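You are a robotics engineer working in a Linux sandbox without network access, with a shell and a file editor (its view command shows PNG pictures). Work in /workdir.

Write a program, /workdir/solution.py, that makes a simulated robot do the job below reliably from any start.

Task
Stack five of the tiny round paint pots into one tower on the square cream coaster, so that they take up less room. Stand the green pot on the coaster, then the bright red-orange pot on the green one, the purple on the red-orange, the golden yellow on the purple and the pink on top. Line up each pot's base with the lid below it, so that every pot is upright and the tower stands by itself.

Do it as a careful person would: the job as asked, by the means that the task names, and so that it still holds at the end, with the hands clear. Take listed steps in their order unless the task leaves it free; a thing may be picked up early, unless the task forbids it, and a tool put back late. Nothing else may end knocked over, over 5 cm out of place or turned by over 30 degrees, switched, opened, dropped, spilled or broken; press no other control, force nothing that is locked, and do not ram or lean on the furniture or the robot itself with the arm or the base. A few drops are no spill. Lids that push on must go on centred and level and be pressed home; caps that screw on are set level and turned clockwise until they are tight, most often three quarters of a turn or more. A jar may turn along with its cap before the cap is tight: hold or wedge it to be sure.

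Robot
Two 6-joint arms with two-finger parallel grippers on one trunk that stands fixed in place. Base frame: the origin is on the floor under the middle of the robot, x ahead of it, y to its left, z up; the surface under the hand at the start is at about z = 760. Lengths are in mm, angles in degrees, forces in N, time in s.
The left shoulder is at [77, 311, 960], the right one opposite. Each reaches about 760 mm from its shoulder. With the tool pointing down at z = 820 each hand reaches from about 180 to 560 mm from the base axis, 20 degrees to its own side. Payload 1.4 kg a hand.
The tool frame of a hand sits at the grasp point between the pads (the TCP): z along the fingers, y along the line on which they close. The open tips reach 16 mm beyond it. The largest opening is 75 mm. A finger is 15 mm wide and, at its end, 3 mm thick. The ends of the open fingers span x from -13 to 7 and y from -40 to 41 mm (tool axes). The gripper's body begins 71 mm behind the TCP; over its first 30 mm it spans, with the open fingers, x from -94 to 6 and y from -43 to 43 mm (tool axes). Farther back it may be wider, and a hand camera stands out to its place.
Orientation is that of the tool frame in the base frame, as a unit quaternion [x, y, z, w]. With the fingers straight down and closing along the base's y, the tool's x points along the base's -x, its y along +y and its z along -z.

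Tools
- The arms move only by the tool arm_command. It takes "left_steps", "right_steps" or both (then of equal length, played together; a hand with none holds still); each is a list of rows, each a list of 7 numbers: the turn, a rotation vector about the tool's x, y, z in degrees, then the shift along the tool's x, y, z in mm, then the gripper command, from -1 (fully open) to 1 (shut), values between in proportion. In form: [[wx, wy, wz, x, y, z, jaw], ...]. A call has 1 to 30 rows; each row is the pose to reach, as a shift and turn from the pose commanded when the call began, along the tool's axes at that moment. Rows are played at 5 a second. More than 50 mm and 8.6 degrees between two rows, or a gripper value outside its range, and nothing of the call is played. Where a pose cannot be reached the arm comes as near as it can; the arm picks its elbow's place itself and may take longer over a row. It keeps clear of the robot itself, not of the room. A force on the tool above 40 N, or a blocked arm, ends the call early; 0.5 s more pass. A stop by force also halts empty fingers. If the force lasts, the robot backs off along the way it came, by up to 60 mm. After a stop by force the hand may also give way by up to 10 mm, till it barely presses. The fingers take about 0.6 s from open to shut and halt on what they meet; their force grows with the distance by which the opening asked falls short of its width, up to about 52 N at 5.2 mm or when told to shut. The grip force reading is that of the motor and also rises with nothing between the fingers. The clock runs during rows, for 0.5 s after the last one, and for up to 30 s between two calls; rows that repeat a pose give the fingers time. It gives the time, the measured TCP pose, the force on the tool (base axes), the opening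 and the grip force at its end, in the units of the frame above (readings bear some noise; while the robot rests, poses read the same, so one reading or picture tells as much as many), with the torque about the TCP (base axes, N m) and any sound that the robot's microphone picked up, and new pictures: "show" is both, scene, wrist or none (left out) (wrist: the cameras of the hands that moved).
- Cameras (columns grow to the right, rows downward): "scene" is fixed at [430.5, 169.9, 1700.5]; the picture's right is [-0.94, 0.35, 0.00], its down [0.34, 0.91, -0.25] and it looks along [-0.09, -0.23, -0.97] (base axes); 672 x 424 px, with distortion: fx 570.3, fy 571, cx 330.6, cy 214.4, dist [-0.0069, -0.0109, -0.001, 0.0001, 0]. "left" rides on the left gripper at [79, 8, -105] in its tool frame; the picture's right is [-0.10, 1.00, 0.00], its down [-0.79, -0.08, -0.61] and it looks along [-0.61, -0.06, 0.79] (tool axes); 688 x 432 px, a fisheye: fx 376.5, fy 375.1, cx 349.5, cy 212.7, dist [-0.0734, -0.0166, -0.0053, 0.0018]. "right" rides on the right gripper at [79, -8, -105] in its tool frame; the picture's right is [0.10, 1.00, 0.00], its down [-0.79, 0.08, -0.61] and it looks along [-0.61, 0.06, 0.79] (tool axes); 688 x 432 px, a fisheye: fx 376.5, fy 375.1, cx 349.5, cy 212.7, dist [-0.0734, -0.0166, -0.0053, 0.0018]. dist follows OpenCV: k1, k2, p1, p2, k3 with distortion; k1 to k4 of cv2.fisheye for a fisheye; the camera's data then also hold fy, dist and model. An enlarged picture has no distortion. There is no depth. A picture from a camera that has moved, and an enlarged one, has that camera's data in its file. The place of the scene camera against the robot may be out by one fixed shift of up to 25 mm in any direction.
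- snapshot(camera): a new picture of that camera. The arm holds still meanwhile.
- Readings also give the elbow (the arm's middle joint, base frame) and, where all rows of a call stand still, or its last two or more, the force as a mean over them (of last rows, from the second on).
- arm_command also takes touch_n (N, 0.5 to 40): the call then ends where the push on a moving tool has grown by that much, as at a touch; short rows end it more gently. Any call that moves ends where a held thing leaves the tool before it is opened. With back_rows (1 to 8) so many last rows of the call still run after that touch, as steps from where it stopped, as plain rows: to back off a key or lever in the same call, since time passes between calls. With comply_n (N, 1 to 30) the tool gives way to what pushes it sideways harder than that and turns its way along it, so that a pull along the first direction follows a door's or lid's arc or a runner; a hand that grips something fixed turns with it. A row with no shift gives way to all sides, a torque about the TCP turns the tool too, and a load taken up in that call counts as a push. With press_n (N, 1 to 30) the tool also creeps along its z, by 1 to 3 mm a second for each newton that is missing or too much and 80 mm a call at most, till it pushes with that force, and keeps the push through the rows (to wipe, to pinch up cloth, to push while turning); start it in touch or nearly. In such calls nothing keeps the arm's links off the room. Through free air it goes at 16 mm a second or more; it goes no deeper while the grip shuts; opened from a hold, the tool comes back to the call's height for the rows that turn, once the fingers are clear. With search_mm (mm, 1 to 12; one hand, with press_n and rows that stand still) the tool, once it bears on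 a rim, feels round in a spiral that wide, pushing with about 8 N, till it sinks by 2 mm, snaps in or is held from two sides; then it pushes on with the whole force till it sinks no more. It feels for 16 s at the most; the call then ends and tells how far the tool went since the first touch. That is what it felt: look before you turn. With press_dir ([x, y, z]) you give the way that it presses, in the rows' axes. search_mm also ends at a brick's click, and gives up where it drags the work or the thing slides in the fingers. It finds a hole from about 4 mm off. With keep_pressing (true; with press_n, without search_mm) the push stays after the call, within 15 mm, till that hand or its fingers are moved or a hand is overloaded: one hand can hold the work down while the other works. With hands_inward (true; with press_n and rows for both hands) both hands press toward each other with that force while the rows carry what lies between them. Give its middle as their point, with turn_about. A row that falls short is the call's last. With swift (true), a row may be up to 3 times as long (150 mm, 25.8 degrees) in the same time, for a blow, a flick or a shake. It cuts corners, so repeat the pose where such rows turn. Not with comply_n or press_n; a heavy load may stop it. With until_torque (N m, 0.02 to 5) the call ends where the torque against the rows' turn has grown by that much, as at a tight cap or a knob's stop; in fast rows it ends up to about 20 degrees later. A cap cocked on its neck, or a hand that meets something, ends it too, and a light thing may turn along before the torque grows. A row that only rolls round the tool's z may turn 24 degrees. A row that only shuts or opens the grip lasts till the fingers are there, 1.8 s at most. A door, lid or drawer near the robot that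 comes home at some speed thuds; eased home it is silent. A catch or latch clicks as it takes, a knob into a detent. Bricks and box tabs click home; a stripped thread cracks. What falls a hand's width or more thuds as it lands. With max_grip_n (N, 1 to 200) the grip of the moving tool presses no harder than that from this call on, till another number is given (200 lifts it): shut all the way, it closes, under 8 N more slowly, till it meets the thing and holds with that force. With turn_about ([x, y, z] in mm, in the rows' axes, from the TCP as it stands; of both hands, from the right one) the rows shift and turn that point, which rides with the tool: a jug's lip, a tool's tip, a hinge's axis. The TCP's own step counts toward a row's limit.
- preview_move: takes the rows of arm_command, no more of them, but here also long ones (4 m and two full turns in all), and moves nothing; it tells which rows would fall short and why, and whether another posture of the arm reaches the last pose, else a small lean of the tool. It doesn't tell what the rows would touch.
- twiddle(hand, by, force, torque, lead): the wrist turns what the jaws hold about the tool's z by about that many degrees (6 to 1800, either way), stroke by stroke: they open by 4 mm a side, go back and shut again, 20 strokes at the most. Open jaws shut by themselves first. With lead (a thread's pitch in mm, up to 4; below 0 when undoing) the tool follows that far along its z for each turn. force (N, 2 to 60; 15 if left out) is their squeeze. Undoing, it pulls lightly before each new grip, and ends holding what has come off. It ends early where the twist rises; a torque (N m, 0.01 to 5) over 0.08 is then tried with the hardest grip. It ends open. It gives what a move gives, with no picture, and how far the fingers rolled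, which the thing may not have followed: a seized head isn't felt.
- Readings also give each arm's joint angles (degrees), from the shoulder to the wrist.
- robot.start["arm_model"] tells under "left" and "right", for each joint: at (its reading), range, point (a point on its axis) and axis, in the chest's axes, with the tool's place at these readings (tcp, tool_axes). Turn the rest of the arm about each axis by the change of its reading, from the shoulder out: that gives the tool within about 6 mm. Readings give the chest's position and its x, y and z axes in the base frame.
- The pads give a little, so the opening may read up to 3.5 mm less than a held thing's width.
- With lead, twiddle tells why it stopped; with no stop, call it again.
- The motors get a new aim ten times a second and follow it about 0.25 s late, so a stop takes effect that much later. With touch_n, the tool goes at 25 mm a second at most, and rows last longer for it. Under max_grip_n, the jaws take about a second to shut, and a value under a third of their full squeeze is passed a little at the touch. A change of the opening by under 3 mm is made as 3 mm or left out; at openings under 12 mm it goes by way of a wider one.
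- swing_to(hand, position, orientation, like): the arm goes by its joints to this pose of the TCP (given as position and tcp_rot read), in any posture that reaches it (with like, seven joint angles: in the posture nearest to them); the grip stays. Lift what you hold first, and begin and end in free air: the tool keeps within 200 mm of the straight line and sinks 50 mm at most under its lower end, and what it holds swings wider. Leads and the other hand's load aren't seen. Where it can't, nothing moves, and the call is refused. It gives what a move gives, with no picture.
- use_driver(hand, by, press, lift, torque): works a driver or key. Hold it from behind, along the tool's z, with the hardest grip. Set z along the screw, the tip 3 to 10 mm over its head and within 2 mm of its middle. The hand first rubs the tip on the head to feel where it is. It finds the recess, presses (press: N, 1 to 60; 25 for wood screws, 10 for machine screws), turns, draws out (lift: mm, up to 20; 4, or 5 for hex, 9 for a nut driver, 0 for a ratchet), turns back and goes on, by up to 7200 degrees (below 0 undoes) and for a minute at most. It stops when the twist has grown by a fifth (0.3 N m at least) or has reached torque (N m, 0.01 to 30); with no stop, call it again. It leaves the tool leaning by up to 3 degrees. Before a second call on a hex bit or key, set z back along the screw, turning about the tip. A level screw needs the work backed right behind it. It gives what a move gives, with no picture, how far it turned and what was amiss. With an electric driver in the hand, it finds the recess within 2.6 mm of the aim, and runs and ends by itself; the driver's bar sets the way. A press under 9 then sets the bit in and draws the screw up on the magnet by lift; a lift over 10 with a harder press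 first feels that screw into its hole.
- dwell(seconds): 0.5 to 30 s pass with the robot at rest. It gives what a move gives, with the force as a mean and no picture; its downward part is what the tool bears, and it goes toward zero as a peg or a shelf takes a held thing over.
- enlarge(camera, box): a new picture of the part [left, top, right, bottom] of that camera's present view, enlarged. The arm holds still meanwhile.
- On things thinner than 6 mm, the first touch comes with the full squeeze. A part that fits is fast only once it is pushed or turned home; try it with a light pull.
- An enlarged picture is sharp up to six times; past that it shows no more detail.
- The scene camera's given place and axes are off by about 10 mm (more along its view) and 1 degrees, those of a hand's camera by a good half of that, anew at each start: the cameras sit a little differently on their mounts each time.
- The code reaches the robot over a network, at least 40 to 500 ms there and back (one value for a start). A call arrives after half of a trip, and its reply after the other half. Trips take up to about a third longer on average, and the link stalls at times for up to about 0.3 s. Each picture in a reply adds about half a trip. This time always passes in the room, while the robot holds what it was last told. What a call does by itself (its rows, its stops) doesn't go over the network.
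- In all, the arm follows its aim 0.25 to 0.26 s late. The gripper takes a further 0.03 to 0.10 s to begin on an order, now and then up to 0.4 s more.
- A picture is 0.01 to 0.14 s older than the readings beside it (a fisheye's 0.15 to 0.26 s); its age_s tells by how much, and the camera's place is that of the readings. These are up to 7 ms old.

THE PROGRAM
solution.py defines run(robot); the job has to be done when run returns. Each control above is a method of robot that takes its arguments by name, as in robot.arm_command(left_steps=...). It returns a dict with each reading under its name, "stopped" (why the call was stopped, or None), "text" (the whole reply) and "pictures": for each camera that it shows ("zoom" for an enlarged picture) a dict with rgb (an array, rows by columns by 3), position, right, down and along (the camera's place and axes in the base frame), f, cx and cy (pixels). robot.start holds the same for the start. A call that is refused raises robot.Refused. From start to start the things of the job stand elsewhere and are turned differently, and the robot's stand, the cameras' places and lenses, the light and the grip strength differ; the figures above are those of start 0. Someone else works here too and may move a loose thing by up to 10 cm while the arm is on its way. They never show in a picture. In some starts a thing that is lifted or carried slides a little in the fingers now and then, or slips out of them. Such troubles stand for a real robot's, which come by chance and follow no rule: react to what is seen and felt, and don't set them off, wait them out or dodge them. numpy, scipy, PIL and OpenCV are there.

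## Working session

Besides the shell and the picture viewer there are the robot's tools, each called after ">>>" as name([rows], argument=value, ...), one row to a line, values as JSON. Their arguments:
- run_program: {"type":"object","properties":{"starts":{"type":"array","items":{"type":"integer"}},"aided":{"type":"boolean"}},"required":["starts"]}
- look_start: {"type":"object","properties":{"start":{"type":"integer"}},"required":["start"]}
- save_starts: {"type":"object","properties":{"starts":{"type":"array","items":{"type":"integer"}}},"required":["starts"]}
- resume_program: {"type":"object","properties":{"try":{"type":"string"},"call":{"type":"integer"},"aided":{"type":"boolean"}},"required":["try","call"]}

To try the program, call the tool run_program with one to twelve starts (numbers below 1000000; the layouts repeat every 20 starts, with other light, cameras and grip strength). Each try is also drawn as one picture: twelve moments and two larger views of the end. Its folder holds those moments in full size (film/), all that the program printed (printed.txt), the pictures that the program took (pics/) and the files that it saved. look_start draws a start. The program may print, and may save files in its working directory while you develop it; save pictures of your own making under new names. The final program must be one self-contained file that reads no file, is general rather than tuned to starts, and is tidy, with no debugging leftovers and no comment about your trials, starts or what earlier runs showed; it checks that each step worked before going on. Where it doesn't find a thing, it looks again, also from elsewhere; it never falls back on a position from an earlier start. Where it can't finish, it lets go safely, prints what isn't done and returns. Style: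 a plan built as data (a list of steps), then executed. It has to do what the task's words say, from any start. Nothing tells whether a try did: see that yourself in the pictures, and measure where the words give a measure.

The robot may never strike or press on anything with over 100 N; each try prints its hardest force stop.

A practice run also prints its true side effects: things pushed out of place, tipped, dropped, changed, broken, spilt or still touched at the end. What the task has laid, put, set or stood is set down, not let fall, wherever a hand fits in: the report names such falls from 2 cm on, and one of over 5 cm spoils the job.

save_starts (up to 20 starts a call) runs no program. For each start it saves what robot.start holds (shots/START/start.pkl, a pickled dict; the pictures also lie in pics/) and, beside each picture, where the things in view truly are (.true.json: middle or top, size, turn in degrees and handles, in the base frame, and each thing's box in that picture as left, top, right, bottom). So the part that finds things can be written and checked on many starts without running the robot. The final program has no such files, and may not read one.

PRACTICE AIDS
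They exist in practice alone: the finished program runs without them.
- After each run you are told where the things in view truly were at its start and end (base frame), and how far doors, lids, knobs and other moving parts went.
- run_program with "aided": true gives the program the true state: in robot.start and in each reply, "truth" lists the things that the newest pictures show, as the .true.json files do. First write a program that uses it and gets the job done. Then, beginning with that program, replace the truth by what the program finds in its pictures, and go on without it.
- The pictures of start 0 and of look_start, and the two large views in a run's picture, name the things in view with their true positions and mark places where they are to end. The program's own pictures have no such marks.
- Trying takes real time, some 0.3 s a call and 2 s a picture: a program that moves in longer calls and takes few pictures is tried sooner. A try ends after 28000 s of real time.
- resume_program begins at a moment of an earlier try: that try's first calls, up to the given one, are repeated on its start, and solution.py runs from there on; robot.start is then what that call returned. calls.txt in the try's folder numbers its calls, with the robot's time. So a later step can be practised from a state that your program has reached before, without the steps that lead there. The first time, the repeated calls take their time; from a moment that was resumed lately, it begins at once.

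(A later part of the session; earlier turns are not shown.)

```bash
cd /workdir && cat src/c_things.py
```

```text
# ---------------------------------------------------------------- finding things

@dataclass
class Lid:
    """The middle of a lid's ring, its normal and the direction in which its hinge lies."""
    centre: np.ndarray
    normal: np.ndarray
    hinge: np.ndarray = None
    quality: float = 0.0

    @property
    def base(self):
        return self.centre - RING_HEIGHT * self.normal


def paleness(rgb):
    return np.log(np.float32(rgb.min(-1)) + 20)


def edge_directions(image, step, softness):
    gy, gx = np.gradient(blur(image, max(softness / step, 0.5)), step)
    size = np.hypot(gx, gy) + 0.06
    return gx / size, gy / size


def kernel_grid(radius, step):
    t = np.arange(-int(radius / step), int(radius / step) + 1) * step
    return np.meshgrid(t, t)


def lid_colour(view, lid):
    """Which pot's paint shows inside a ring: None if it is washed out or no such paint."""
    rgb, points, _ = view.flatten(lid.centre, lid.normal, 14, 0.5)
    radius = np.linalg.norm(points - lid.centre, axis=-1)
    white = np.median(rgb[np.abs(radius - RING_RADIUS) < 0.5], 0) + 1  # the ring shows the light's tint
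    hsv = cv2.cvtColor(np.float32(rgb / white), cv2.COLOR_RGB2HSV)[radius < 11.3]
    paint = hsv[hsv[:, 1] >= np.percentile(hsv[:, 1], 85)]
    hue = np.degrees(np.angle(np.exp(1j * np.radians(paint[:, 0])).mean()))
    name = min(HUES, key=lambda name: abs(wrap(hue - HUES[name])))
    return name if paint[:, 1].mean() > 0.3 and abs(wrap(hue - HUES[name])) < 35 else None


def ring_candidates(view, centre, normal, span, step):
    """Places in a plane that look like the inner edge of a lid's ring, best first."""
    rgb, points, valid = view.flatten(centre, normal, span + 14, step)
    sight = view.place - centre
    slant = plane_axes(normal) @ sight / (sight @ normal)
    x, y = kernel_grid(14, step)
    r = np.hypot(x, y) + 1e-6
    edge = RING_RADIUS - RING_TUBE * np.minimum(np.hypot(1, (x * slant[0] + y * slant[1]) / r), 3)
    weight = np.exp(-0.5 * ((r - edge) / max(0.3, 0.6 * step))**2)
    weight /= weight.sum() * r
    gx, gy = edge_directions(paleness(rgb), step, 0.3)
    score = cv2.filter2D(gx * valid, -1, weight * x) + cv2.filter2D(gy * valid, -1, weight * y)
    peaks = (score > 0.3) & (score == cv2.dilate(score, np.ones((int(12 / step),) * 2, np.uint8)))
    return sorted(zip(score[peaks], points[peaks]), key=lambda found: -found[0])


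def fit_lid(view, lid, ways=np.eye(3), pinch=None):
    """Fit the edge of a lid's disc and both edges of its ring, shifting it along the given ways.

    A lid that is held by pads closed along pinch may also lean, and is partly covered.
    """
    light = np.log(np.float32(blur(view.rgb, 0.7)) + 20)
    angle = np.tile(np.linspace(0, 2 * np.pi, 120, endpoint=False), 3)
    side = np.repeat([0.0, -1.0, 1.0], 120)
    radius, rise = np.where(side == 0, [[DISC_RADIUS], [DISC_RISE]], [[RING_RADIUS], [0]])
    centre, normal = lid.centre, lid.normal
    for span in (0.6, 0.45, 0.35, 0.3):
        a, b = plane_axes(normal)
        outward = np.outer(np.cos(angle), a) + np.outer(np.sin(angle), b)
        middles = centre + np.outer(rise, normal)
        sight = middles + radius[:, None] * outward - view.place
        stretch = np.hypot(1, np.sum(sight * outward, 1) / (sight @ normal))
        t = np.arange(-span - 0.1, span + 0.11, 0.025)
        radii = radius[:, None] + stretch[:, None] * (side[:, None] * RING_TUBE + t)
        pixels = view.project(middles[:, None] + outward[:, None] * radii[..., None])
        profile = cv2.GaussianBlur(sample(light, pixels), (13, 1), 2)
        slope = np.where(side[:, None] == 0, np.abs(np.gradient(profile, 0.025, axis=1)).max(-1),
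                         -side[:, None] * np.gradient(profile.min(-1), 0.025, axis=1))
        best = slope.argmax(1)
        pixels = pixels[np.arange(len(best)), best]
        bare = (side <= 0) | (pinch is None or np.abs(outward @ pinch) < 0.82)
        found = bare & (best > 3) & (best < len(t) - 4) & (slope.max(1) > 0.3) & view.holds(pixels)
        if found.sum() < 60:
            return None
        rays = view.rays(pixels[found]) @ view.axes.T
        leans = np.array([a, b])[:0 if pinch is None else 2] / RING_RADIUS

        def pose(x):
            return centre + x[:len(ways)] @ ways, unit(normal + x[len(ways):] @ leans)

        def miss(x):
            c, n = pose(x)
            offsets = c + np.outer(rise[found], n) - view.place
            hits = rays * (offsets @ n / (rays @ n))[:, None] - offsets
            return (np.linalg.norm(hits, axis=1) - radius[found]) / stretch[found] - side[found] * RING_TUBE

        fit = least_squares(miss, np.zeros(len(ways) + len(leans)), loss="cauchy", f_scale=span / 6)
        centre, normal = pose(fit.x)
    return Lid(centre, normal, lid.hinge, np.sum(np.abs(fit.fun) < 0.15) / bare.sum())


def best_lid(lids):
    return max(filter(None, lids), key=lambda lid: lid.quality, default=None)


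def track_lid(view, lid, pinch):
    """A held lid, which may have slid down or swung between the pads; None if it cannot be made out."""
    sight, forward = unit(lid.centre - view.place), np.cross(pinch, lid.normal)

    def fit(centre, normal):
        found = fit_lid(view, Lid(centre, normal), pinch=pinch)
        if found is None or found.quality < 0.4:
            return None
        moved, swing = found.centre - lid.centre, abs(found.normal @ forward)
        return found if abs(moved @ pinch) < 4 and abs(moved @ forward) < 4 + 12 * swing else None

    best = fit(lid.centre, lid.normal)
    for enough, swings in ((0.66, [0, 3, -3]), (0.55, [7, -7, 12, -12]), (0.5, [18, -18, 26, -26, 35, -35])):
        if best is None or best.quality < enough:
            normals = turn(np.outer(np.radians(swings), pinch)) @ lid.normal
            starts = [(centre, normal) for normal in normals[normals @ sight < -0.12] for slide in range(-2, 10, 2)
                      for _, centre in ring_candidates(view, lid.centre - slide * lid.normal, normal, 8, 0.3)[:1]]
            best = best_lid([best, *(fit(*start) for start in starts)])
    return best


def hinge_direction(view, lid):
    """The hinge is the pale, even flap beside the ring; a smaller tab lies opposite."""
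    a, b = plane_axes(lid.normal)
    angle = np.radians(np.arange(0, 360, 3.0))
    outward = (np.outer(np.cos(angle), a) + np.outer(np.sin(angle), b))[:, None]
    across = np.cross(lid.normal, outward)

    def likeness(near, far, width):
        r, s = (v.reshape(1, -1, 1) for v in np.meshgrid(np.linspace(near, far, 6), np.linspace(-width, width, 9)))
        pale = paleness(sample(view.rgb, view.project(lid.centre + r * outward + s * across)))
        return pale.mean(1) - 2 * pale.std(1)

    score = likeness(14.5, 18.5, 3.2) + 0.6 * np.roll(likeness(14.2, 16.3, 2.8), len(angle) // 2)
    return outward[score.argmax(), 0]


def standing_lids(view, expected, span):
    """The level lids that a close-up shows round a place."""
    lids = [fit_lid(view, Lid(place, UP)) for _, place in ring_candidates(view, expected, UP, span, 0.35)[:2]]
    lids = [lid for lid in lids if lid and lid.quality > 0.4]
    for lid in lids:
        lid.hinge = hinge_direction(view, lid)
    return lids


def likely_lids(views, least):
    """What looks like a pot standing on the table: its colour and its lid, the likeliest first."""
    seen, height = [], TABLE_Z + RING_HEIGHT
    for view in views:
        ray = view.axes @ view.rays([view.size * [0.5, 0.3 if view.fisheye else 0.5]])[0]
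        middle = view.place + ray * min((view.place[2] - height) / max(-ray[2], 0.01), 1200)
        for score, place in ring_candidates(view, point(middle, height), UP, 190, 0.5)[:10]:
            lid = Lid(place, UP, quality=float(score))
            name = score > least and lid_colour(view, lid)
            if name and np.all((place[:2] > WORK_AREA[0]) & (place[:2] < WORK_AREA[1])):
                lid.hinge = hinge_direction(view, lid)
                seen.append((name, lid))
    return sorted(seen, key=lambda found: -found[1].quality)


def find_coaster(view, centre, span):
    """The score and the middle of the top of the best smooth cream square in a view, or None."""
    step = 1.0
    rgb, points, valid = view.flatten(point(centre, TABLE_Z + COASTER_HEIGHT), UP, span + 40, step)
    pale = paleness(rgb)
    hsv = cv2.cvtColor(np.float32(blur(rgb, 1)) / 255, cv2.COLOR_RGB2HSV)
    rough = blur(np.abs(pale - blur(pale, 2)), 2)
    cream = np.float32(valid & (rough < 0.025) & (hsv[..., 1] < 0.42) & (hsv[..., 2] > 0.35))
    gx, gy = edge_directions(pale, step, 0.7)
    x, y = kernel_grid(50, step)
    best, place = 0.0, None
    for angle in np.radians(np.arange(0, 90, 4)):
        c, s = np.cos(angle), np.sin(angle)
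        u, v = c * x + s * y, c * y - s * x
        ends = np.exp(-0.5 * (np.abs(u) - COASTER_SIDE / 2)**2) * (np.abs(v) < 30) * -np.sign(u)
        sides = np.exp(-0.5 * (np.abs(v) - COASTER_SIDE / 2)**2) * (np.abs(u) < 30) * -np.sign(v)
        edge = cv2.filter2D(gx * valid, -1, c * ends - s * sides) + cv2.filter2D(gy * valid, -1, s * ends + c * sides)
        inner = np.float32(np.maximum(np.abs(u), np.abs(v)) < 30)
        score = edge / np.sum(np.abs(ends) + np.abs(sides)) * cv2.filter2D(cream, -1, inner / inner.sum())
        if score.max() > best:
            best, place = float(score.max()), points[np.unravel_index(score.argmax(), score.shape)]
    return (best, place) if best > 0.15 else None


def finger_apexes(views):
    """Rays to the tips of both fingers: they alone stay dark in views from several places."""
    brightest = np.max([view.rgb.max(2) for view in views], 0)
    dark = np.uint8(blur(brightest, 1.0) < 0.5 * np.median(brightest))
    dark = cv2.morphologyEx(dark, cv2.MORPH_OPEN, cv2.getStructuringElement(cv2.MORPH_ELLIPSE, (7, 7)))
    count, labels, stats, _ = cv2.connectedComponentsWithStats(dark)
    apexes = []
    for i in 1 + np.argsort(-stats[1:, cv2.CC_STAT_AREA])[:2]:
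        rows, columns = np.nonzero(labels == i)
        if len(rows) > 2500:
            apexes.append([columns[rows < rows.min() + 5].mean(), rows.min()])
    return views[0].rays(sorted(apexes)) if len(apexes) == 2 else None
```

```bash
cd /workdir && cat src/d_arm.py src/e_room.py
```

```text
# ---------------------------------------------------------------- arms

class Kinematics:
    """One arm's joints, for many poses at a time."""

    ELBOW = 2
    LEAST_BEND = np.radians(18)

    def __init__(self, start, side):
        model = start["arm_model"][side]
        chest, chest_axes = np.array(start["chest position"]), np.array(start["chest axes"])
        real = np.linalg.norm(model["axis"], axis=1) > 0.5
        self.home = np.radians(model["at"])[real]
        self.limits = np.radians(model["range"])[real].T
        self.limits[0, self.ELBOW] = self.LEAST_BEND
        self.points = np.array(model["point"])[real] @ chest_axes + chest
        self.axes = unit(np.array(model["axis"])[real] @ chest_axes)
        self.tcp = np.array(model["tcp"]) @ chest_axes + chest
        self.tool = Rotation.from_matrix((np.array(model["tool_axes"]) @ chest_axes).T).as_matrix()

    def _chain(self, joints):
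        rotation, shift = np.tile(np.eye(3), (len(joints), 1, 1)), np.zeros((len(joints), 3))
        points, axes = [], []
        for pivot, axis, angle in zip(self.points, self.axes, (joints - self.home).T):
            points.append(rotation @ pivot + shift)
            axes.append(rotation @ axis)
            rotation = rotation @ turn(np.outer(angle, axis))
            shift = points[-1] - rotation @ pivot
        return rotation @ self.tcp + shift, rotation @ self.tool, np.stack(points, 1), np.stack(axes, 1)

    def forward(self, joints):
        return self._chain(np.atleast_2d(joints))[:2]

    def inverse(self, places, axes):
        """Joint angles for poses, and the room to the nearest joint limit (below 0: out of reach)."""
        places, axes = np.reshape(places, (-1, 3)), np.reshape(axes, (-1, 3, 3))
        joints = np.tile(np.radians([0.0, 45, 80, 35, 90, 0]), (len(places), 1))
        outward = places - self.points[0]
        joints[:, 0] = np.arctan2(outward[:, 1], outward[:, 0]) * np.sign(self.axes[0, 2])
        for _ in range(25):
            tcp, tool, pivots, hinges = self._chain(joints)
            miss = np.c_[places - tcp, 200 * turn_vector(axes @ tool.transpose(0, 2, 1))]
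            if np.abs(miss).max() < 0.01:
                break
            slopes = np.concatenate([np.cross(hinges, tcp[:, None] - pivots), 200 * hinges], 2)
            step = np.linalg.solve(slopes @ slopes.transpose(0, 2, 1) + 25 * np.eye(6), slopes @ miss[..., None])[..., 0]
            step *= np.minimum(1, 0.5 / (np.abs(step).max(1, keepdims=True) + 1e-12))
            joints = np.clip(joints + step, *self.limits)
        room = np.degrees(np.minimum(joints - self.limits[0], self.limits[1] - joints).min(1))
        stretch = 340 * (np.cos(self.LEAST_BEND / 2) - np.cos(joints[:, self.ELBOW] / 2))  # a straight arm gains little
        return joints, np.where(np.abs(miss).max(1) < 0.5, np.minimum(room, stretch), -1.0)


class Arm:
    """One arm with its gripper and camera. Poses are true ones, in the map's frame."""

    FRICTION = np.radians([0.22, 0.8, 0.5, 0.3, 0.12, 0.25])  # how far each joint trails its aim

    def __init__(self, robot, side):
        self.robot, self.side = robot, side
        self.sign = 1 if side == "left" else -1
        self.model = Kinematics(robot.start, side)
        self.base = self.model.points[0]
        self.reply = robot.start
        self.aim = self.read()
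        self.opening = FULL_OPENING
        self.shift, self.twist = np.zeros(3), np.eye(3)  # from the pose read to the true one
        self.sag = np.zeros(6)
        camera = View(robot.start["pictures"][side])
        self.mount_place = (camera.place - self.aim[0]) @ self.aim[1]
        self.mount_axes = self.aim[1].T @ camera.axes

    def reading(self, name):
        return self.reply[f"{self.side}_{name}"]

    def read(self):
        return np.array(self.reading("position"), float), Rotation.from_quat(self.reading("tcp_rot")).as_matrix()

    def pose(self):
        place, axes = self.read()
        return place + self.shift, self.twist @ axes

    def solve(self, places, axes):
        return self.model.inverse(places - self.shift, self.twist.T @ np.asarray(axes))

    def _play(self, path, pace, **options):
        """Send joint angles as rows of at most pace mm; raises Trouble if the arm is stopped."""
        joints = [self.model.inverse(*self.aim)[0][0]]
        for goal in path:
            places, axes = self.model.forward(np.linspace(joints[-1], goal, 9))
            length = np.linalg.norm(np.diff(places, axis=0), axis=1).max() * 8
            angle = np.linalg.norm(turn_vector(axes[1:] @ axes[:-1].transpose(0, 2, 1)), axis=1).max() * 8
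            rows = int(max(length / pace, np.degrees(angle) / min(7, pace / 3))) + 1
            joints.extend(np.linspace(joints[-1], goal, rows + 1)[1:])
        places, axes = self.model.forward(np.array(joints[1:]))
        for first in range(0, len(places), 30):
            part = slice(first, first + 30)
            turns = np.degrees(turn_vector(self.aim[1].T @ axes[part]))
            self._send(np.c_[turns, (places[part] - self.aim[0]) @ self.aim[1]],
                       (places[part][-1], axes[part][-1]), **options)

    def _send(self, rows, aim, **options):
        jaw = np.full(len(rows), 1 - 2 * self.opening / FULL_OPENING)
        self.reply = self.robot.arm_command(**{f"{self.side}_steps": np.c_[rows, jaw].tolist()}, **options)
        self.aim = aim
        if self.reply["stopped"] or "out of reach" in self.reply["text"]:
            self.aim = self.read()
            raise Trouble(f"the {self.side} arm stopped short ({self.reply['stopped'] or 'out of reach'})")

    def _joints(self, places, axes, margin=6.0, most=40, spot=np.zeros(3)):
        """Joint angles that put a spot of the hand on places; it leans outward where the arm is short."""
        places, axes = np.reshape(places, (-1, 1, 3)), np.reshape(axes, (-1, 1, 3, 3))
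        leans = np.linspace(0, most, 17)
        sideways = unit(np.cross(places - self.base, UP)) * np.radians(leans)[:, None]
        axes = turn(sideways.reshape(-1, 3)).reshape(len(places), -1, 3, 3) @ axes
        joints, room = self.solve(places - axes @ spot, axes)
        room = room.reshape(len(places), -1)
        if room.max(1).min() < 0:
            raise Trouble(f"the {self.side} arm cannot reach that far")
        best = np.argmax(np.where(room < 0, -99, np.minimum(room, margin) - 0.3 * leans), 1)
        return joints.reshape(len(places), -1, 6)[np.arange(len(places)), best]

    def travel(self, poses, pace=30):
        """Go through poses on straight lines and come to rest."""
        legs = []
        for first, last in zip([self.pose(), *poses], poses):
            angle = np.degrees(np.linalg.norm(turn_vector(last[1] @ first[1].T)))
            legs.append(between(first, last, int(max(np.linalg.norm(last[0] - first[0]) / pace, angle / 6)) + 1))
        joints = self._joints(*map(np.concatenate, zip(*legs)))
        self._play(np.r_[joints, joints[-1:]] + self.sag, pace)

    def route(self, first, last, pace):
        """The poses between two others along which all joints turn evenly."""
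        ends = self._joints([first[0], last[0]], [first[1], last[1]])
        count = max(apart(first[0], last[0]) / pace, np.degrees(np.abs(ends[1] - ends[0]).max()) / 12)
        places, axes = self.model.forward(np.linspace(*ends, int(count) + 2))
        return places + self.shift, self.twist @ axes

    def fly(self, place, axes):
        """Go up, across over everything on the table, and down."""
        ends = [(point(p, max(p[2], CRUISE_Z)), a) for p, a in (self.pose(), (place, axes))]
        places, turned = self.route(*ends, pace=60)
        places[:, 2] = np.maximum(places[:, 2], CRUISE_Z)
        self.travel([*zip(places, turned), (place, axes)])

    def rise(self, height=HOVER):
        place, axes = self.pose()
        self.travel([(place + height * UP, axes)], pace=10)

    def stance(self, place, heading):
        """The most upright pose that reaches a place."""
        axes = tool_axes(heading, np.arange(0, 63, 3.0))
        _, room = self.solve(np.tile(place, (len(axes), 1)), axes)
        return np.array(place, float), axes[np.argmax(room > 6)]

    def viewpoint(self, target, swing):
        """A pose at cruising height that has a target in the middle of the view, clear of the fingers."""
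        heading = heading_of(target - self.base) + swing
        back, tilt = (v.ravel() for v in np.meshgrid(np.arange(-30, 260, 15.0), np.arange(0, 46, 5.0)))
        axes = tool_axes(heading, tilt)
        places = point(target, CRUISE_Z) + back[:, None] * tool_axes(heading, 0)[:, 0]
        sight = np.einsum("ni,nij->nj", target - places - axes @ self.mount_place, axes @ self.mount_axes)
        cost = 1000 * np.abs(unit(sight)[:, 1] + 0.22) + np.linalg.norm(sight, axis=1)
        best = np.argmin(cost + 100 * shortfall(self.solve(places, axes)[1], 6))
        return places[best], axes[best]

    def park(self):
        self.fly(*self.stance((230, 520 * self.sign, 1010), 40 * self.sign))

    def creep(self, spot, place, axes):
        """A short, exact move: each joint is aimed beyond its goal by what friction holds back."""
        goal = self._joints(place, axes, margin=1.0, most=8, spot=spot)[0]
        now = self.model.inverse(*self.read())[0][0]
        lead = self.sag + np.clip((goal - now) / 0.15, -self.FRICTION, self.FRICTION)
        try:
            self._play([now + lead, goal + lead, goal + lead, goal + lead, goal + self.sag], 6)
        except Trouble:
            return  # friction alone can stop an outstretched arm; the next look tells where it is
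        short = goal - self.model.inverse(*self.read())[0][0]
        self.sag += 0.4 * np.clip(short, -self.FRICTION, self.FRICTION)

    def set_jaws(self, opening, **options):
        self.opening = opening
        self._send(np.zeros((1, 6)), self.aim, **options)

    def picture(self):
        """A new view from the hand once it has settled, posed where the hand is thought to be."""
        self.reply = self.robot.dwell(seconds=0.5)
        view = View(self.robot.snapshot(camera=self.side)["pictures"][self.side])
        place, axes = self.pose()
        view.place, view.axes = place + axes @ self.mount_place, axes @ self.mount_axes
        view.reading = self.read()
        return view

    def close_up(self, view, box):
        zoom = View(self.robot.enlarge(camera=self.side, box=box)["pictures"]["zoom"])
        zoom.place, zoom.axes = view.place, view.axes
        return zoom

    def seen_at(self, view):
        """Take the hand's true pose from its located view."""
        axes = view.axes @ self.mount_axes.T
        place, told = view.reading
        self.shift, self.twist = view.place - axes @ self.mount_place - place, axes @ told.T

    def calibrate(self, apex_rays):
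        """Find the camera's place on the hand from the rays to both open fingertips."""
        rays = apex_rays @ self.mount_axes.T
        tips = FINGER_APEX + [0, self.reading("grip_width") / 2, 0]
        tips = np.array([tips * [1, -1, 1], tips])
        across = np.eye(3) - rays[:, :, None] * rays[:, None, :]
        place = np.linalg.solve(across.sum(0), np.einsum("nij,nj->i", across, tips))
        believable = np.linalg.norm(place - self.mount_place) < 22
        if believable:
            self.mount_place = place
        return believable



# ---------------------------------------------------------------- room for the hand

def hand_points(opening):
    """Points on the outside of a hand, in the tool frame."""
    outline = np.array([[7, -65, 22], [7, -6, 9], [6, 16, 3], [-4, 16, 3], [-24, -6, 9],
                        [-46, -31, 15], [-68, -44, 18], [-95, -51, 20], [-95, -65, 20]])
    steps = np.arange(0, len(outline) - 0.9, 0.5)
    x, z, thickness = (np.interp(steps, np.arange(len(outline)), column) for column in outline.T)
    fingers = [np.c_[x, side * (opening / 2 + outer * thickness), z] for side in (-1, 1) for outer in (0, 1)]

    def block(xs, ys, zs):
        return np.stack(np.meshgrid(xs, ys, zs), -1).reshape(-1, 3)

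    plate = block(np.linspace(-96, 6, 6), np.linspace(-50, 50, 5), [-65])
    motor = block([-17], [-20, 20], np.linspace(-90, -190, 5))
    stalk = block([10, 35, 60], [0], [-114])
    camera = block([68, 98], [-22, 0, 22], [-103, -135])
    return np.concatenate([*fingers, plate, motor, stalk, camera])


def clearances(places, axes, points, posts):
    """For each pose, the gap between points of the hand and each upright post (x, y, top, radius)."""
    world = (places[:, None] + points @ axes.transpose(0, 2, 1))[:, :, None]
    beside = np.linalg.norm(world[..., :2] - posts[:, :2], axis=-1) - posts[:, 3]
    return np.hypot(np.maximum(beside, 0), np.maximum(world[..., 2] - posts[:, 2], 0)).min(1)


def shortfall(value, wanted):
    return np.maximum(0, wanted - value)**2


def table_layout(views):
    """Points of open table, where two views show the same speckle, and points that things cover."""
    step = 1.5
    corner = WORK_AREA[0] - 70
    points = level_grid(corner, ((WORK_AREA[1] + 70 - corner) / step).astype(int)[::-1], step, TABLE_Z)
    tops = [top_view(view, points, step, 5) for view in views]
    count = sum(np.float32(shown) for _, _, shown in tops)
    signs = [np.tanh(2 * blur(speckle, 1)) * shown for speckle, _, shown in tops]
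    power = blur(sum(sign**2 for sign in signs), 4) + 0.05 * count + 1e-6
    agreement = blur(sum(a * b for a, b in combinations(signs, 2)) * 2 / np.maximum(count - 1, 1), 4) / power
    seen, bare = count >= 2, agreement > 0.42
    disc = cv2.getStructuringElement(cv2.MORPH_ELLIPSE, (25, 25))
    covered = cv2.morphologyEx(np.uint8(seen & ~bare), cv2.MORPH_OPEN, disc) > 0
    clear = cv2.erode(np.uint8(seen & ~covered), disc, iterations=2, borderValue=0) > 0
    clutter = points[::10, ::10][covered[::10, ::10]]
    way = clutter[:, None, :2] * np.linspace(0.3, 1, 30)[:, None]
    on_table = sample(np.uint8(clear), (way - corner) / step).any(1)  # the floor has no table before it
    return points[::10, ::10][clear[::10, ::10]], clutter[on_table]
```

```bash
cd /workdir && cat src/f_job.py; cat build.py fin.py devwrap.py ed.py d.sh
```

```text
class Table:
    """What is known to be where, and which poses of a hand that leaves room for."""

    def __init__(self):
        self.map = None
        self.to_scale = False
        self.open = self.clutter = np.zeros((0, 3))
        self.coaster = None
        self.pots = {}  # the lids of those whose place is known
        self.tower = []
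        self.last_seen = {}  # where the others were
        self.shunned = []  # poses of a hand in which something went wrong

    def top(self, level=None):
        """The point on which the pot of a level, or the next pot, is to stand."""
        below = self.tower[:level]
        return self.pots[below[-1]].centre + (POT_HEIGHT - RING_HEIGHT) * UP if below else self.coaster

    def stands_true(self, lid, level, slack=0.0):
        """Whether a pot stands square on what is below that level of the tower."""
        miss = lid.base - self.top(level)
        return np.hypot(*miss[:2]) < (3.0 if level else 10) + slack and abs(miss[2]) < 4

    def rescale(self, factor, about):
        self.map.rescale(factor, about)
        for points in (self.open, self.clutter, self.coaster, *(lid.centre for lid in self.pots.values())):
            points[..., :2] = about[:2] + factor * (points[..., :2] - about[:2])
        self.to_scale = True

    def forget(self, name):
        self.last_seen[name] = self.pots.pop(name).centre

    def posts(self, without):
        return np.reshape([[*lid.centre + UP, 20] for name, lid in self.pots.items() if name not in without], (-1, 4))

    def rate(self, arm, places, axes, without):
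        """How awkward each pose is: near a joint limit, near another thing or leaning far."""
        room = np.minimum(arm.solve(places, axes)[1], arm.solve(places + HOVER * UP, axes)[1])
        points = hand_points(RELEASE_OPENING)
        body = points[points[:, 2] < -40]
        near = self.clutter[np.linalg.norm(self.clutter[:, :2] - places[:, :2].mean(0), axis=1) < 150]
        tall = np.c_[near + CLUTTER_HEIGHT * UP, np.full(len(near), 15)]
        gaps = np.c_[clearances(places, axes, points, self.posts(without)),
                     clearances(places, axes, body, np.array([[0, 0, TABLE_Z, np.inf], [*self.coaster, 50]]))]
        tilt = np.degrees(np.arccos(-axes[:, 2, 2].clip(-1, 1)))
        cost = (0.1 * shortfall(room, 14) + 0.04 * shortfall(gaps, 28).sum(1)
                + 0.005 * shortfall(clearances(places, axes, points, np.array([[*self.coaster, 45]]))[:, 0], 20)
                + 0.06 * shortfall(clearances(places, axes, body[::2], tall).min(1, initial=99), 25)
                + 0.002 * tilt**2 + 0.05 * shortfall(-tilt, -34))
        for place, turned in self.shunned:
            cost += 6 * (np.linalg.norm((places - place)[:, :2], axis=1) < 30) * (np.sum(axes * turned, (1, 2)) > 2.8)
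        return np.where((room > 1.5) & (gaps.min(1) > 2), cost, np.inf)

    def free_spots(self, near):
        """Places of open table with room round them, the nearest first."""
        things = np.r_[self.posts([]), [[*self.coaster, 60]]]
        room = (np.linalg.norm(self.open[:, None, :2] - things[:, :2], axis=-1) - things[:, 3]).min(1)
        spots = self.open[room > 45]
        return spots[np.argsort(np.linalg.norm(spots[:, :2] - near[:2], axis=1))]


# ---------------------------------------------------------------- the job

class Job:
    """The steps that a plan is made of, and the looks and moves that they share."""

    LOOKOUTS = {"left": [((330, 60, 945), -20), ((350, 0, 935), -35), ((410, 50, 930), -45)],
                "right": [((330, -100, 945), 20), ((350, -30, 935), 0), ((420, -100, 930), 35), ((490, -90, 930), -10)]}

    def __init__(self, robot):
        self.robot = robot
        self.arms = [Arm(robot, side) for side in ("left", "right")]
        self.arm = None  # the one at work; the other is parked
        self.table = Table()
        self.scene_turn = np.eye(3)
        self.axes = None  # how the hand is turned for the next pick or setting down
        self.held = None  # the lid of the held pot, in the tool frame
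        self.held_name = None
        self.tries = Counter()

    def vary(self, what, choices):
        """The first choice at the first try, the next at the next."""
        self.tries[what] += 1
        return choices[(self.tries[what] - 1) % len(choices)]

    # -- looking

    def use(self, arm):
        if self.arm not in (None, arm):
            self.arm.park()
        self.arm = arm

    def look(self):
        view = self.arm.picture()
        found = self.table.map.locate(view)
        dbg('look', found and len(found[0]))
        if found:
            self.arm.seen_at(view)
        return view

    def look_at(self, target, swing=0):
        """A view of a place from cruising height, with the arm at work if it is near enough."""
        if self.arm is None or apart(target, self.arm.base) > 680:
            self.use(min(self.arms, key=lambda arm: apart(target, arm.base)))
        self.arm.fly(*self.arm.viewpoint(target, swing))
        return self.look()

    def scene_views(self):
        self.use(None)
        whole = View(self.robot.snapshot(camera="scene")["pictures"]["scene"])
        wanted = whole.project(level_grid(WORK_AREA[0], (35, 31), 20, TABLE_Z)).reshape(-1, 2)
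        boxes = [[left, top, left + 256, top + 160] for left in (208, 0, 416) for top in (132, 0, 264)]
        tiles = [View(self.robot.enlarge(camera="scene", box=box)["pictures"]["zoom"]) for box in boxes
                 if np.all((wanted > box[:2]) & (wanted < box[2:]), 1).sum() > 25]
        return whole, tiles

    def measure(self, view, expected, span, name=None, heights=()):
        """A standing pot's lid, from a close-up round the place where it is expected."""
        if not view.holds(view.project(expected)):
            return None
        zoom = self.arm.close_up(view, view.box_round(expected, span + 16))
        lids = [lid for z in {expected[2], *heights} for lid in standing_lids(zoom, point(expected, z), span)]
        lid = best_lid(lid for lid in lids if name is None or lid_colour(zoom, lid) in (name, None))
        dbg('measure', name, lid and (lid.centre, lid.centre - expected, round(float(lid.quality), 2), lid_colour(zoom, lid)))
        return lid

    def follow(self, name, view, span, by_colour=False):
        """Measure a pot anew, or forget its place."""
        lid = self.measure(view, self.table.pots[name].centre, span, name if by_colour else None)
        if lid is None:
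            self.table.forget(name)
            raise Trouble(f"the {name} pot is not where it was")
        self.table.pots[name] = lid
        return lid

    def follow_coaster(self, view, span=120):
        """Measure the coaster anew; whatever stands on it goes with it. False if it is not seen."""
        found = find_coaster(view, self.table.coaster, span)
        dbg('coaster', found, self.table.coaster)
        if found:
            moved, self.table.coaster = found[1] - self.table.coaster, found[1]
            for name in self.table.tower if np.linalg.norm(moved) > 6 else ():
                self.table.pots[name].centre += moved
        return found is not None

    def follow_top(self, view, zoom):
        """Measure anew what the held pot is coming down on. False if it is not seen there."""
        table = self.table
        if not table.tower:
            found = find_coaster(view, table.coaster, 30)
            dbg('below', found)
            return found is not None and apart(found[1], table.coaster) < 8
        was = table.pots[table.tower[-1]]
        places = [was.centre, *(place for _, place in ring_candidates(zoom, was.centre, UP, 6, 0.35)[:2])]
        lid = best_lid(fit_lid(zoom, Lid(place, UP, was.hinge), plane_axes(UP)) for place in places)
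        dbg('below', lid and (round(float(lid.quality), 2), lid.centre - was.centre))
        if lid is None or lid.quality < 0.32 or apart(lid.centre, was.centre) > 6:
            return False
        table.pots[table.tower[-1]] = lid
        return True

    def tower_top(self, view):
        """The lid and the level of the highest pot that stands over the coaster at its own level."""
        for level, name in reversed(list(enumerate(ORDER))):
            expected = self.table.coaster + (level * POT_HEIGHT + RING_HEIGHT) * UP
            lid = self.measure(view, expected, 18, name)
            if lid and abs(lid.centre[2] - expected[2]) < 4:
                return lid, level
        return None, 0

    def in_hand(self, lid):
        place, axes = self.arm.pose()
        return Lid((lid.centre - place) @ axes, lid.normal @ axes)

    def holding(self):
        return self.held is not None and 18 < self.arm.reading("grip_width") < 31

    def watch_held(self):
        """Look at the held pot, which may have slid; returns its lid in the map's frame and the views."""
        if not self.holding():
            raise Trouble(f"the {self.held_name} pot is not between the fingers")
        view = self.look()
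        place, axes = self.arm.pose()
        lid = Lid(place + axes @ self.held.centre, axes @ self.held.normal)
        zoom = self.arm.close_up(view, view.box_round(lid.centre - 7 * lid.normal, 33))
        lid = track_lid(zoom, lid, axes[:, 1])
        dbg('held', lid and ((lid.centre - place) @ axes, lid.normal @ axes, round(lean(lid.normal), 1), round(float(lid.quality), 2)), self.arm.reading("grip_width"))
        if lid:
            self.held = self.in_hand(lid)
        return lid, view, zoom

    # -- choosing poses

    def choose_grip(self, name, far=False):
        """The arm and the turn of its hand that take a pot best, or None.

        A far grip leans too much for the camera to see the lid, so it serves only to fetch a pot.
        """
        table, lid = self.table, self.table.pots[name]
        tilts, spot = (np.arange(36, 57, 2.0), TIP_POINT) if far else (np.arange(0, 41, 4.0), GRIP_POINT)
        tilt, heading = np.meshgrid(tilts, np.arange(-130, 131, 10.0), indexing="ij")
        axes = tool_axes(heading.ravel(), tilt.ravel())
        off_hinge = np.degrees(np.arccos(np.abs(axes[:, :, 1] @ lid.hinge).clip(0, 1)))
        below = [other for other in table.tower if apart(table.pots[other].centre, lid.centre) < 15]
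        options = []
        for arm in self.arms:
            cost = table.rate(arm, lid.centre - axes @ spot, axes, [name, *below]) + 0.01 * shortfall(off_hinge, 75)
            if not far:
                placing = table.rate(arm, table.top() + RING_HEIGHT * UP - axes @ spot, axes, [name, *table.tower])
                cost += np.repeat(placing.reshape(tilt.shape).min(1).clip(0, 200), tilt.shape[1])
            options.append((cost.min() + (arm is not self.arm), arm, cost.argmin()))
        cost, arm, best = min(options, key=lambda option: option[0])
        dbg('grip', name, far, [(round(c, 1), a.side, tilt.ravel()[i], heading.ravel()[i], round(off_hinge[i])) for c, a, i in options])
        return (arm, axes[best]) if cost < np.inf else None

    def levelled(self, axes):
        """The nearest way to hold the hand in which the held pot is upright."""
        return turn_onto(axes @ self.held.normal, UP) @ axes

    def over(self, target, axes, gap):
        """Where the hand is when the held pot's base is a gap above a target."""
        return target + gap * UP - axes @ self.held.base

    def choose_setting(self, target, without):
        """The cost and the turn of the hand that stand the held pot on a target best."""
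        swing = np.arange(-180, 180, 10.0)
        axes = turn(np.outer(np.radians(swing), UP)) @ self.levelled(self.arm.pose()[1])
        cost = self.table.rate(self.arm, self.over(target, axes, 0), axes, without) + 0.01 * np.abs(swing)
        dbg('setting', round(cost.min(), 1), swing[cost.argmin()])
        return cost.min(), axes[cost.argmin()]

    # -- moving a pot

    def ferry(self, place, axes):
        """Take the held pot across, no higher than the things on the way need."""
        places, turned = self.arm.route(self.arm.pose(), (place, axes), pace=15)
        points = np.r_[hand_points(30), [self.held.base]]
        posts = self.table.posts([]) + [0, 0, 0, 12]
        places[:, 2] = TABLE_Z + 32 - (turned @ self.held.base)[:, 2]
        for _ in range(30):
            places[:, 2] += 5 * (clearances(places, turned, points, posts).min(1, initial=99) < 18)
        heights = np.r_[self.arm.pose()[0][2], places[:, 2], place[2]]
        places[:, 2] = np.max([heights[:-2], heights[1:-1], heights[2:]], 0)
        self.arm.travel([*zip(places, turned), (place, axes)], pace=16)

    def close_on(self, name):
        self.held, self.held_name = self.in_hand(self.table.pots.pop(name)), name
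        self.held.centre[1] = 0
        self.arm.set_jaws(0, max_grip_n=GRIP_FORCE)

    def release(self):
        place, axes = self.arm.pose()
        self.table.last_seen[self.held_name] = place + axes @ self.held.centre
        self.arm.set_jaws(RELEASE_OPENING)
        self.held = None
        self.arm.rise()

    # -- steps

    def survey(self):
        """Map the table, learn how the cameras sit, and find the pots and the coaster."""
        for arm in self.arms:
            arm.park()
        self.arm, self.table = None, Table()
        table, aside = self.table, self.vary("survey", (0, 25, -25))
        whole, tiles = self.scene_views()
        table.map = TableMap(tiles)
        sightings, close_ups = [], []
        for arm in self.arms:
            self.use(arm)
            own = []
            for place, heading in self.LOOKOUTS[arm.side]:
                arm.fly(*arm.stance(np.add(place, (0, aside, 0)), heading + aside))
                view = arm.picture()
                matches = table.map.locate(view)
                own.append(arm.close_up(view, [200, 30, 500, 330]))
                if matches:
                    arm.seen_at(view)
                    sightings.append((view, *matches))
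                    close_ups.append((arm, view, own[-1]))
            rays = finger_apexes(own)
            if rays is None or not arm.calibrate(rays):
                raise Trouble(f"the {arm.side} camera does not make out its fingertips")
            dbg('mount', arm.side, arm.mount_place, len(sightings))
        if len(sightings) < 3:
            raise Trouble("the hand cameras do not recognise the table")
        self.scene_turn = scene_camera_turn(whole.place, sightings)
        for view in (whole, *tiles):
            view.axes = self.scene_turn @ view.axes
        table.map = TableMap(tiles)
        close_ups = [(arm, view, zoom) for arm, view, zoom in close_ups if table.map.locate(view)]
        for arm, view, zoom in close_ups:
            table.map.extend(view)
            arm.seen_at(view)
            zoom.place, zoom.axes = view.place, view.axes
        views = [whole, *(view for _, view, _ in close_ups)]
        coasters = [find_coaster(view, WORK_AREA.mean(0), 300) for view in views]
        dbg('coasters', [c and (round(c[0], 2), c[1]) for c in coasters])
        if not any(coasters):
            raise Trouble("the coaster is not to be seen")
        table.coaster = max(filter(None, coasters), key=lambda found: found[0])[1]
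        table.open, clutter = table_layout(views)
        table.clutter = clutter[np.linalg.norm(clutter - table.coaster, axis=1) > 70]
        for name, lid in likely_lids([*tiles, *(zoom for _, _, zoom in close_ups)], 0.55):
            table.pots.setdefault(name, lid)
        dbg('pots', {n: (l.centre[:2], round(l.quality, 2)) for n, l in table.pots.items()}, table.coaster)

    def glances(self, near):
        """Views that may show a missing pot: round where it was, then of the whole table."""
        yield self.look_at(near)
        yield self.look_at(near, self.vary("glance", (40, -40)))
        for _, lid in likely_lids(self.turned_scene(), 0.45):
            if all(apart(lid.centre, other.centre) > 20 for other in self.table.pots.values()):
                yield self.look_at(lid.centre)
        for arm in self.arms:
            self.use(arm)
            for place, heading in self.LOOKOUTS[arm.side]:
                arm.fly(*arm.stance(place, heading))
                yield self.look()

    def turned_scene(self):
        tiles = self.scene_views()[1]
        for view in tiles:
            view.axes = self.scene_turn @ view.axes
        return tiles

    def find(self, name):
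        """Look for a pot whose place is not known."""
        if name in self.table.pots:
            return
        for view in self.glances(self.table.last_seen.get(name, self.table.coaster)):
            for guess in [lid for colour, lid in likely_lids([view], 0.42) if colour == name][:2]:
                lid = self.measure(view, guess.centre, 22, name, [TABLE_Z + COASTER_HEIGHT + RING_HEIGHT])
                if lid:
                    self.table.pots[name] = lid
                    return
        raise Trouble(f"the {name} pot is not to be seen")

    def fetch(self, name):
        """Bring a pot nearer if only the fingertips of an outstretched arm can reach it."""
        if self.choose_grip(name):
            return
        self.approach(name, far=True)
        lid = self.table.pots[name]
        for height in (35, 12, 2, 0, 0, 0):
            self.arm.creep(TIP_POINT, lid.centre + height * UP, self.axes)
            self.look()
            dbg('far', self.in_hand(lid).centre - TIP_POINT, self.arm.reading('wrist_force'))
            if np.linalg.norm(self.in_hand(lid).centre - TIP_POINT) < 2.5:
                break
        self.close_on(name)
        self.let_go()
        self.find(name)

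    def approach(self, name, far=False):
        """Hover over a pot with the fingers to both sides of its hinge."""
        for _ in range(3):
            expected, grip = self.table.pots[name], self.choose_grip(name, far)
            if grip is None:
                raise Trouble(f"no hand can take the {name} pot")
            arm, self.axes = grip
            self.use(arm)
            arm.fly(expected.centre - self.axes @ GRIP_POINT + (65 if far else HOVER) * UP, self.axes)
            arm.set_jaws(PICK_OPENING)
            view = self.look()
            lid = self.follow(name, view, 22, by_colour=True)
            factor = (view.place[2] - lid.base[2]) / (view.place[2] - TABLE_Z)
            if not self.table.to_scale and abs(factor - 1) < 0.07 and apart(lid.centre, self.table.coaster) > 47:
                dbg('scale', factor)
                self.table.rescale(factor, view.place)  # the ring's size is known better than the scene camera's height
                lid.centre[2] = TABLE_Z + RING_HEIGHT
                lid = self.follow(name, self.look(), 14)
            if apart(lid.centre, expected.centre) < 10 and abs(lid.hinge @ expected.hinge) > 0.95:
                return

    def grip(self, name):
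        """Go down round a pot's lid and close on it."""
        pots = self.table.pots
        for height in (24, 18):
            self.arm.creep(GRIP_POINT, pots[name].centre + height * UP, self.axes)
        self.follow(name, self.look(), 10)
        for attempt in range(10):
            self.arm.creep(GRIP_POINT, pots[name].centre, self.axes)
            miss = self.in_hand(self.follow(name, self.look(), 8)).centre - GRIP_POINT
            dbg('descend', miss)
            if np.all(np.abs(miss) < np.array([2.0, 1.3, 2.0]) * (1 + 0.1 * attempt)):
                break
        else:
            raise Trouble(f"the fingers do not get round the {name} pot")
        self.close_on(name)
        slack = self.vary(name, (4.5, 5.5, 7, 7))
        if self.watch_held()[0] is None or np.linalg.norm((self.held.centre - GRIP_POINT)[::2]) > slack:
            self.release()
            raise Trouble(f"the {name} pot is not well between the fingers")

    def carry(self, name):
        """Bring the held pot to just above the tower, and measure its top from there."""
        table = self.table
        for height, aside in ((32, 0), (32, 0), (50, 12), (42, -12)):
            target = table.top()
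            cost, self.axes = self.choose_setting(target, table.tower)
            if cost == np.inf:
                raise Trouble(f"the {name} pot cannot be stacked from this grip")
            ahead = unit(-self.axes[:, 0] * [1, 1, 0]) * 18 * self.axes[2, 2]**8
            self.ferry(self.over(target, self.axes, height) + ahead + aside * self.axes[:, 1], self.axes)
            view = self.watch_held()[1]
            if table.tower:
                lid = self.measure(view, table.pots[table.tower[-1]].centre, 14)
                if lid and table.stands_true(lid, len(table.tower) - 1, slack=2):
                    table.pots[table.tower[-1]] = lid
                    return
            elif self.follow_coaster(view) and apart(table.coaster, target) < 10:
                return
        raise Trouble("the tower or the coaster is not where it was")

    def stack(self, name):
        """Line the held pot up with what is below it, lower it and let go."""
        table, gap, unseen = self.table, 14.0, 0
        for attempt in range(30):
            self.axes = self.levelled(self.axes)
            self.arm.creep(self.held.base, table.top() + gap * UP, self.axes)
            lid, view, zoom = self.watch_held()
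            if lid is None or (gap < 10 and not self.follow_top(view, zoom)):
                gap, unseen = 14.0, unseen + 1
                if unseen > 3:
                    break
                self.carry(name)
                continue
            miss = lid.base - table.top()
            dbg('lower', gap, miss, self.arm.reading('wrist_force'))
            off = np.hypot(*miss[:2]) - (1.0 if table.tower else 2.0) - 0.06 * attempt
            if lean(lid.normal) > 9 or off > (1.5 if gap > 10 else 4):
                gap = 14.0
            elif gap < 10 and off < 0 and miss[2] < 2.5:
                self.release()
                return
            else:
                gap = 1.5 if gap < 10 and off < 0.8 and miss[2] > 0.7 else 5.0
        raise Trouble(f"the {name} pot could not be lined up")

    def check(self, name):
        """See that the pot stands square on the one below."""
        table = self.table
        lid = self.measure(self.look(), table.top() + RING_HEIGHT * UP, 14)
        dbg('CHECK', name, lid and lid.base - table.top())
        if lid is None or not table.stands_true(lid, len(table.tower)):
            raise Trouble(f"the {name} pot is not seen to stand true")
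        table.pots[name] = lid
        table.tower.append(name)

    def let_go(self):
        """Set a held pot down on open table, and lift the open hand."""
        if self.holding():
            spots = [spot for spot in self.table.free_spots(self.arm.pose()[0]) if apart(spot, self.arm.base) < 610][:240:8]
            settings = [(*self.choose_setting(spot, []), spot) for spot in spots]
            _, self.axes, spot = min(settings, key=lambda setting: setting[0] + 0.03 * apart(setting[2], spots[0]))
            self.ferry(self.over(spot, self.axes, 25), self.axes)
            for gap in (12, 4, 1):
                self.watch_held()
                self.axes = self.levelled(self.axes)
                self.arm.creep(self.held.base, spot + gap * UP, self.axes)
            self.release()
        elif self.arm:
            if self.held:
                self.table.last_seen[self.held_name], self.held = point(self.arm.pose()[0], TABLE_Z), None
            self.arm.rise(25)
            self.arm.set_jaws(FULL_OPENING)

    def inspect(self):
        """Find out how much of the tower stands."""
        table, top = self.table, None
        for swing in (0, 35, -35):
            view = self.look_at(table.coaster + 10 * len(table.tower) * UP, swing)
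            if self.follow_coaster(view):
                top = self.tower_top(view)
                if top[0]:
                    break
        if top is None:
            any(self.follow_coaster(view, 300) for view in self.turned_scene())
            raise Trouble("the coaster is not where it was")
        lid, level = top
        for name in table.tower[level:]:
            table.forget(name)
        for height, name in enumerate(ORDER[:level]):
            if name not in table.tower:
                table.pots[name] = Lid(lid.centre + (height - level) * POT_HEIGHT * UP, UP, lid.hinge)
        table.tower = list(ORDER[:level])
        if lid:
            table.pots[ORDER[level]] = lid
            if table.stands_true(lid, level):
                table.tower.append(ORDER[level])
        dbg('tower', table.tower)

    def clear(self):
        """Take the hands away."""
        self.use(None)


# ---------------------------------------------------------------- the plan

PER_POT = ("find", "fetch", "approach", "grip", "carry", "stack", "check")
RECOVERY = {"survey": ["survey"], "approach": [], "grip": ["let_go"], "clear": [],
            **dict.fromkeys(["find", "inspect"], ["inspect"]),
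            **dict.fromkeys(["fetch", "carry", "stack", "check", "let_go"], ["let_go", "inspect"])}
GIVING_UP = [("let_go",), ("clear",)]
MOST_SETBACKS, MOST_REPEATS = 24, 6


def make_plan(opening):
    """The steps, each with the pot that it is for, if any."""
    return ([(action,) for action in opening]
            + [(action, name) for name in ORDER for action in PER_POT] + [("clear",)])


def run(robot):
    job = Job(robot)
    plan, setbacks, trying = make_plan(["survey"]), [], True
    while plan:
        action, *pots = plan.pop(0)
        if any(name in job.table.tower for name in pots):
            continue
        dbg('STEP', action, pots)
        try:
            getattr(job, action)(*pots)
        except (Trouble, robot.Refused) as trouble:
            dbg('TROUBLE', trouble)
            setbacks.append(f"Setback at '{action}': {trouble}.")
            print(setbacks[-1])
            if job.arm:
                job.table.shunned.append(job.arm.pose())
            if trying:
                trying = len(setbacks) < MOST_SETBACKS and setbacks.count(setbacks[-1]) < MOST_REPEATS
                plan = make_plan(RECOVERY[action]) if trying else list(GIVING_UP)
    left = ORDER[len(job.table.tower):]
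    print(f"Not done: still to be stacked: {', '.join(left)}." if left else "The five pots stand in one tower.")
import sys,glob
parts=sys.argv[1]; extra=sys.argv[2:]
s=''.join(open(f).read() for f in sorted(glob.glob(f'src/[{parts}]_*.py')))
for e in extra: s+='\n\n'+open(e).read()
open('solution.py','w').write(s)
compile(s,'solution.py','exec')
print(len(s.splitlines()),'lines')
import glob,re
s=''.join(open(f).read() for f in sorted(glob.glob('src/[a-f]_*.py')))
s=''.join(l for l in s.splitlines(True) if not l.lstrip().startswith('dbg('))
s=re.sub(r'\n{4,}','\n\n\n',s)
assert 'dbg' not in s
compile(s,'solution.py','exec'); open('solution.py','w').write(s); print(len(s.splitlines()),'lines')


# ---- dev recorder
import pickle as _pk, time as _time, traceback as _tb, builtins as _bi
_real_run = run
_DBG = []
def dbg(*a):
    with open('dbg.txt', 'a') as f:
        with np.printoptions(precision=2, suppress=True, linewidth=220):
            _bi.print(f'[{len(_DBG) - 1}]', *a, file=f)
class _Rec:
    def __init__(s, r):
        s._r = r; s.Refused = r.Refused; s.start = r.start; s._keep('start', {}, r.start)
    def _keep(s, n, k, o):
        o = dict(o)
        o['pictures'] = {c: {**p, 'rgb': cv2.imencode('.png', np.asarray(p['rgb']), [cv2.IMWRITE_PNG_COMPRESSION, 1])[1]} for c, p in o.get('pictures', {}).items()}
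        _DBG.append((n, k, o))
    def __getattr__(s, n):
        f = getattr(s._r, n)
        def g(**k):
            o = f(**k); s._keep(n, k, o); return o
        return g
def run(robot):
    try:
        _real_run(_Rec(robot))
    except Exception:
        dbg(_tb.format_exc()); raise
    finally:
        _pk.dump(_DBG, open('log.pkl', 'wb')); _pk.dump(_VIS, open('vis.pkl', 'wb'))
_VIS = []
def _pack(v):
    return dict(place=v.place.copy(), axes=v.axes.copy())
def _lid(l):
    return l and dict(centre=l.centre.copy(), normal=l.normal.copy(), hinge=l.hinge, quality=l.quality)
def _hook():
    me, wh = Job.measure, Job.watch_held
    def common(s):
        return dict(i=len(_DBG) - 1, pose=s.arm.pose(), side=s.arm.side, tower=list(s.table.tower), top=s.table.top().copy(), width=s.arm.reading('grip_width'))
    def measure(s, view, expected, span, name=None, heights=()):
        n = len(_DBG); r = me(s, view, expected, span, name, heights)
        if len(_DBG) > n: _VIS.append(dict(kind='measure', name=name, expected=expected.copy(), span=span, view=_pack(view), result=_lid(r), **common(s)))
        return r
    def watch_held(s):
        before = _lid(s.held); r = wh(s)
        _VIS.append(dict(kind='held', name=s.held_name, before=before, view=_pack(r[1]), result=_lid(r[0]), **common(s)))
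        return r
    Job.measure, Job.watch_held = measure, watch_held
_hook()
def sub(f,a,b,n=1):
    s=open(f).read(); assert s.count(a)==n,(f,a,s.count(a)); open(f,'w').write(s.replace(a,b))
def block(f,start,end,new):
    s=open(f).read(); i=s.index(start); j=s.index(end,i); open(f,'w').write(s[:i]+new+s[j:])
A,B,C,D,R,F=['src/'+n+'.py' for n in('a_head','b_view','c_things','d_arm','e_room','f_job')]
#!/bin/bash
# d.sh RUNGLOB [extra exclude regex]
grep -v -E "look|notice${2:+|$2}" runs/$1/dbg.txt | sed 's/array//g; s/np.float64//g; s/  */ /g' | cut -c1-200
```

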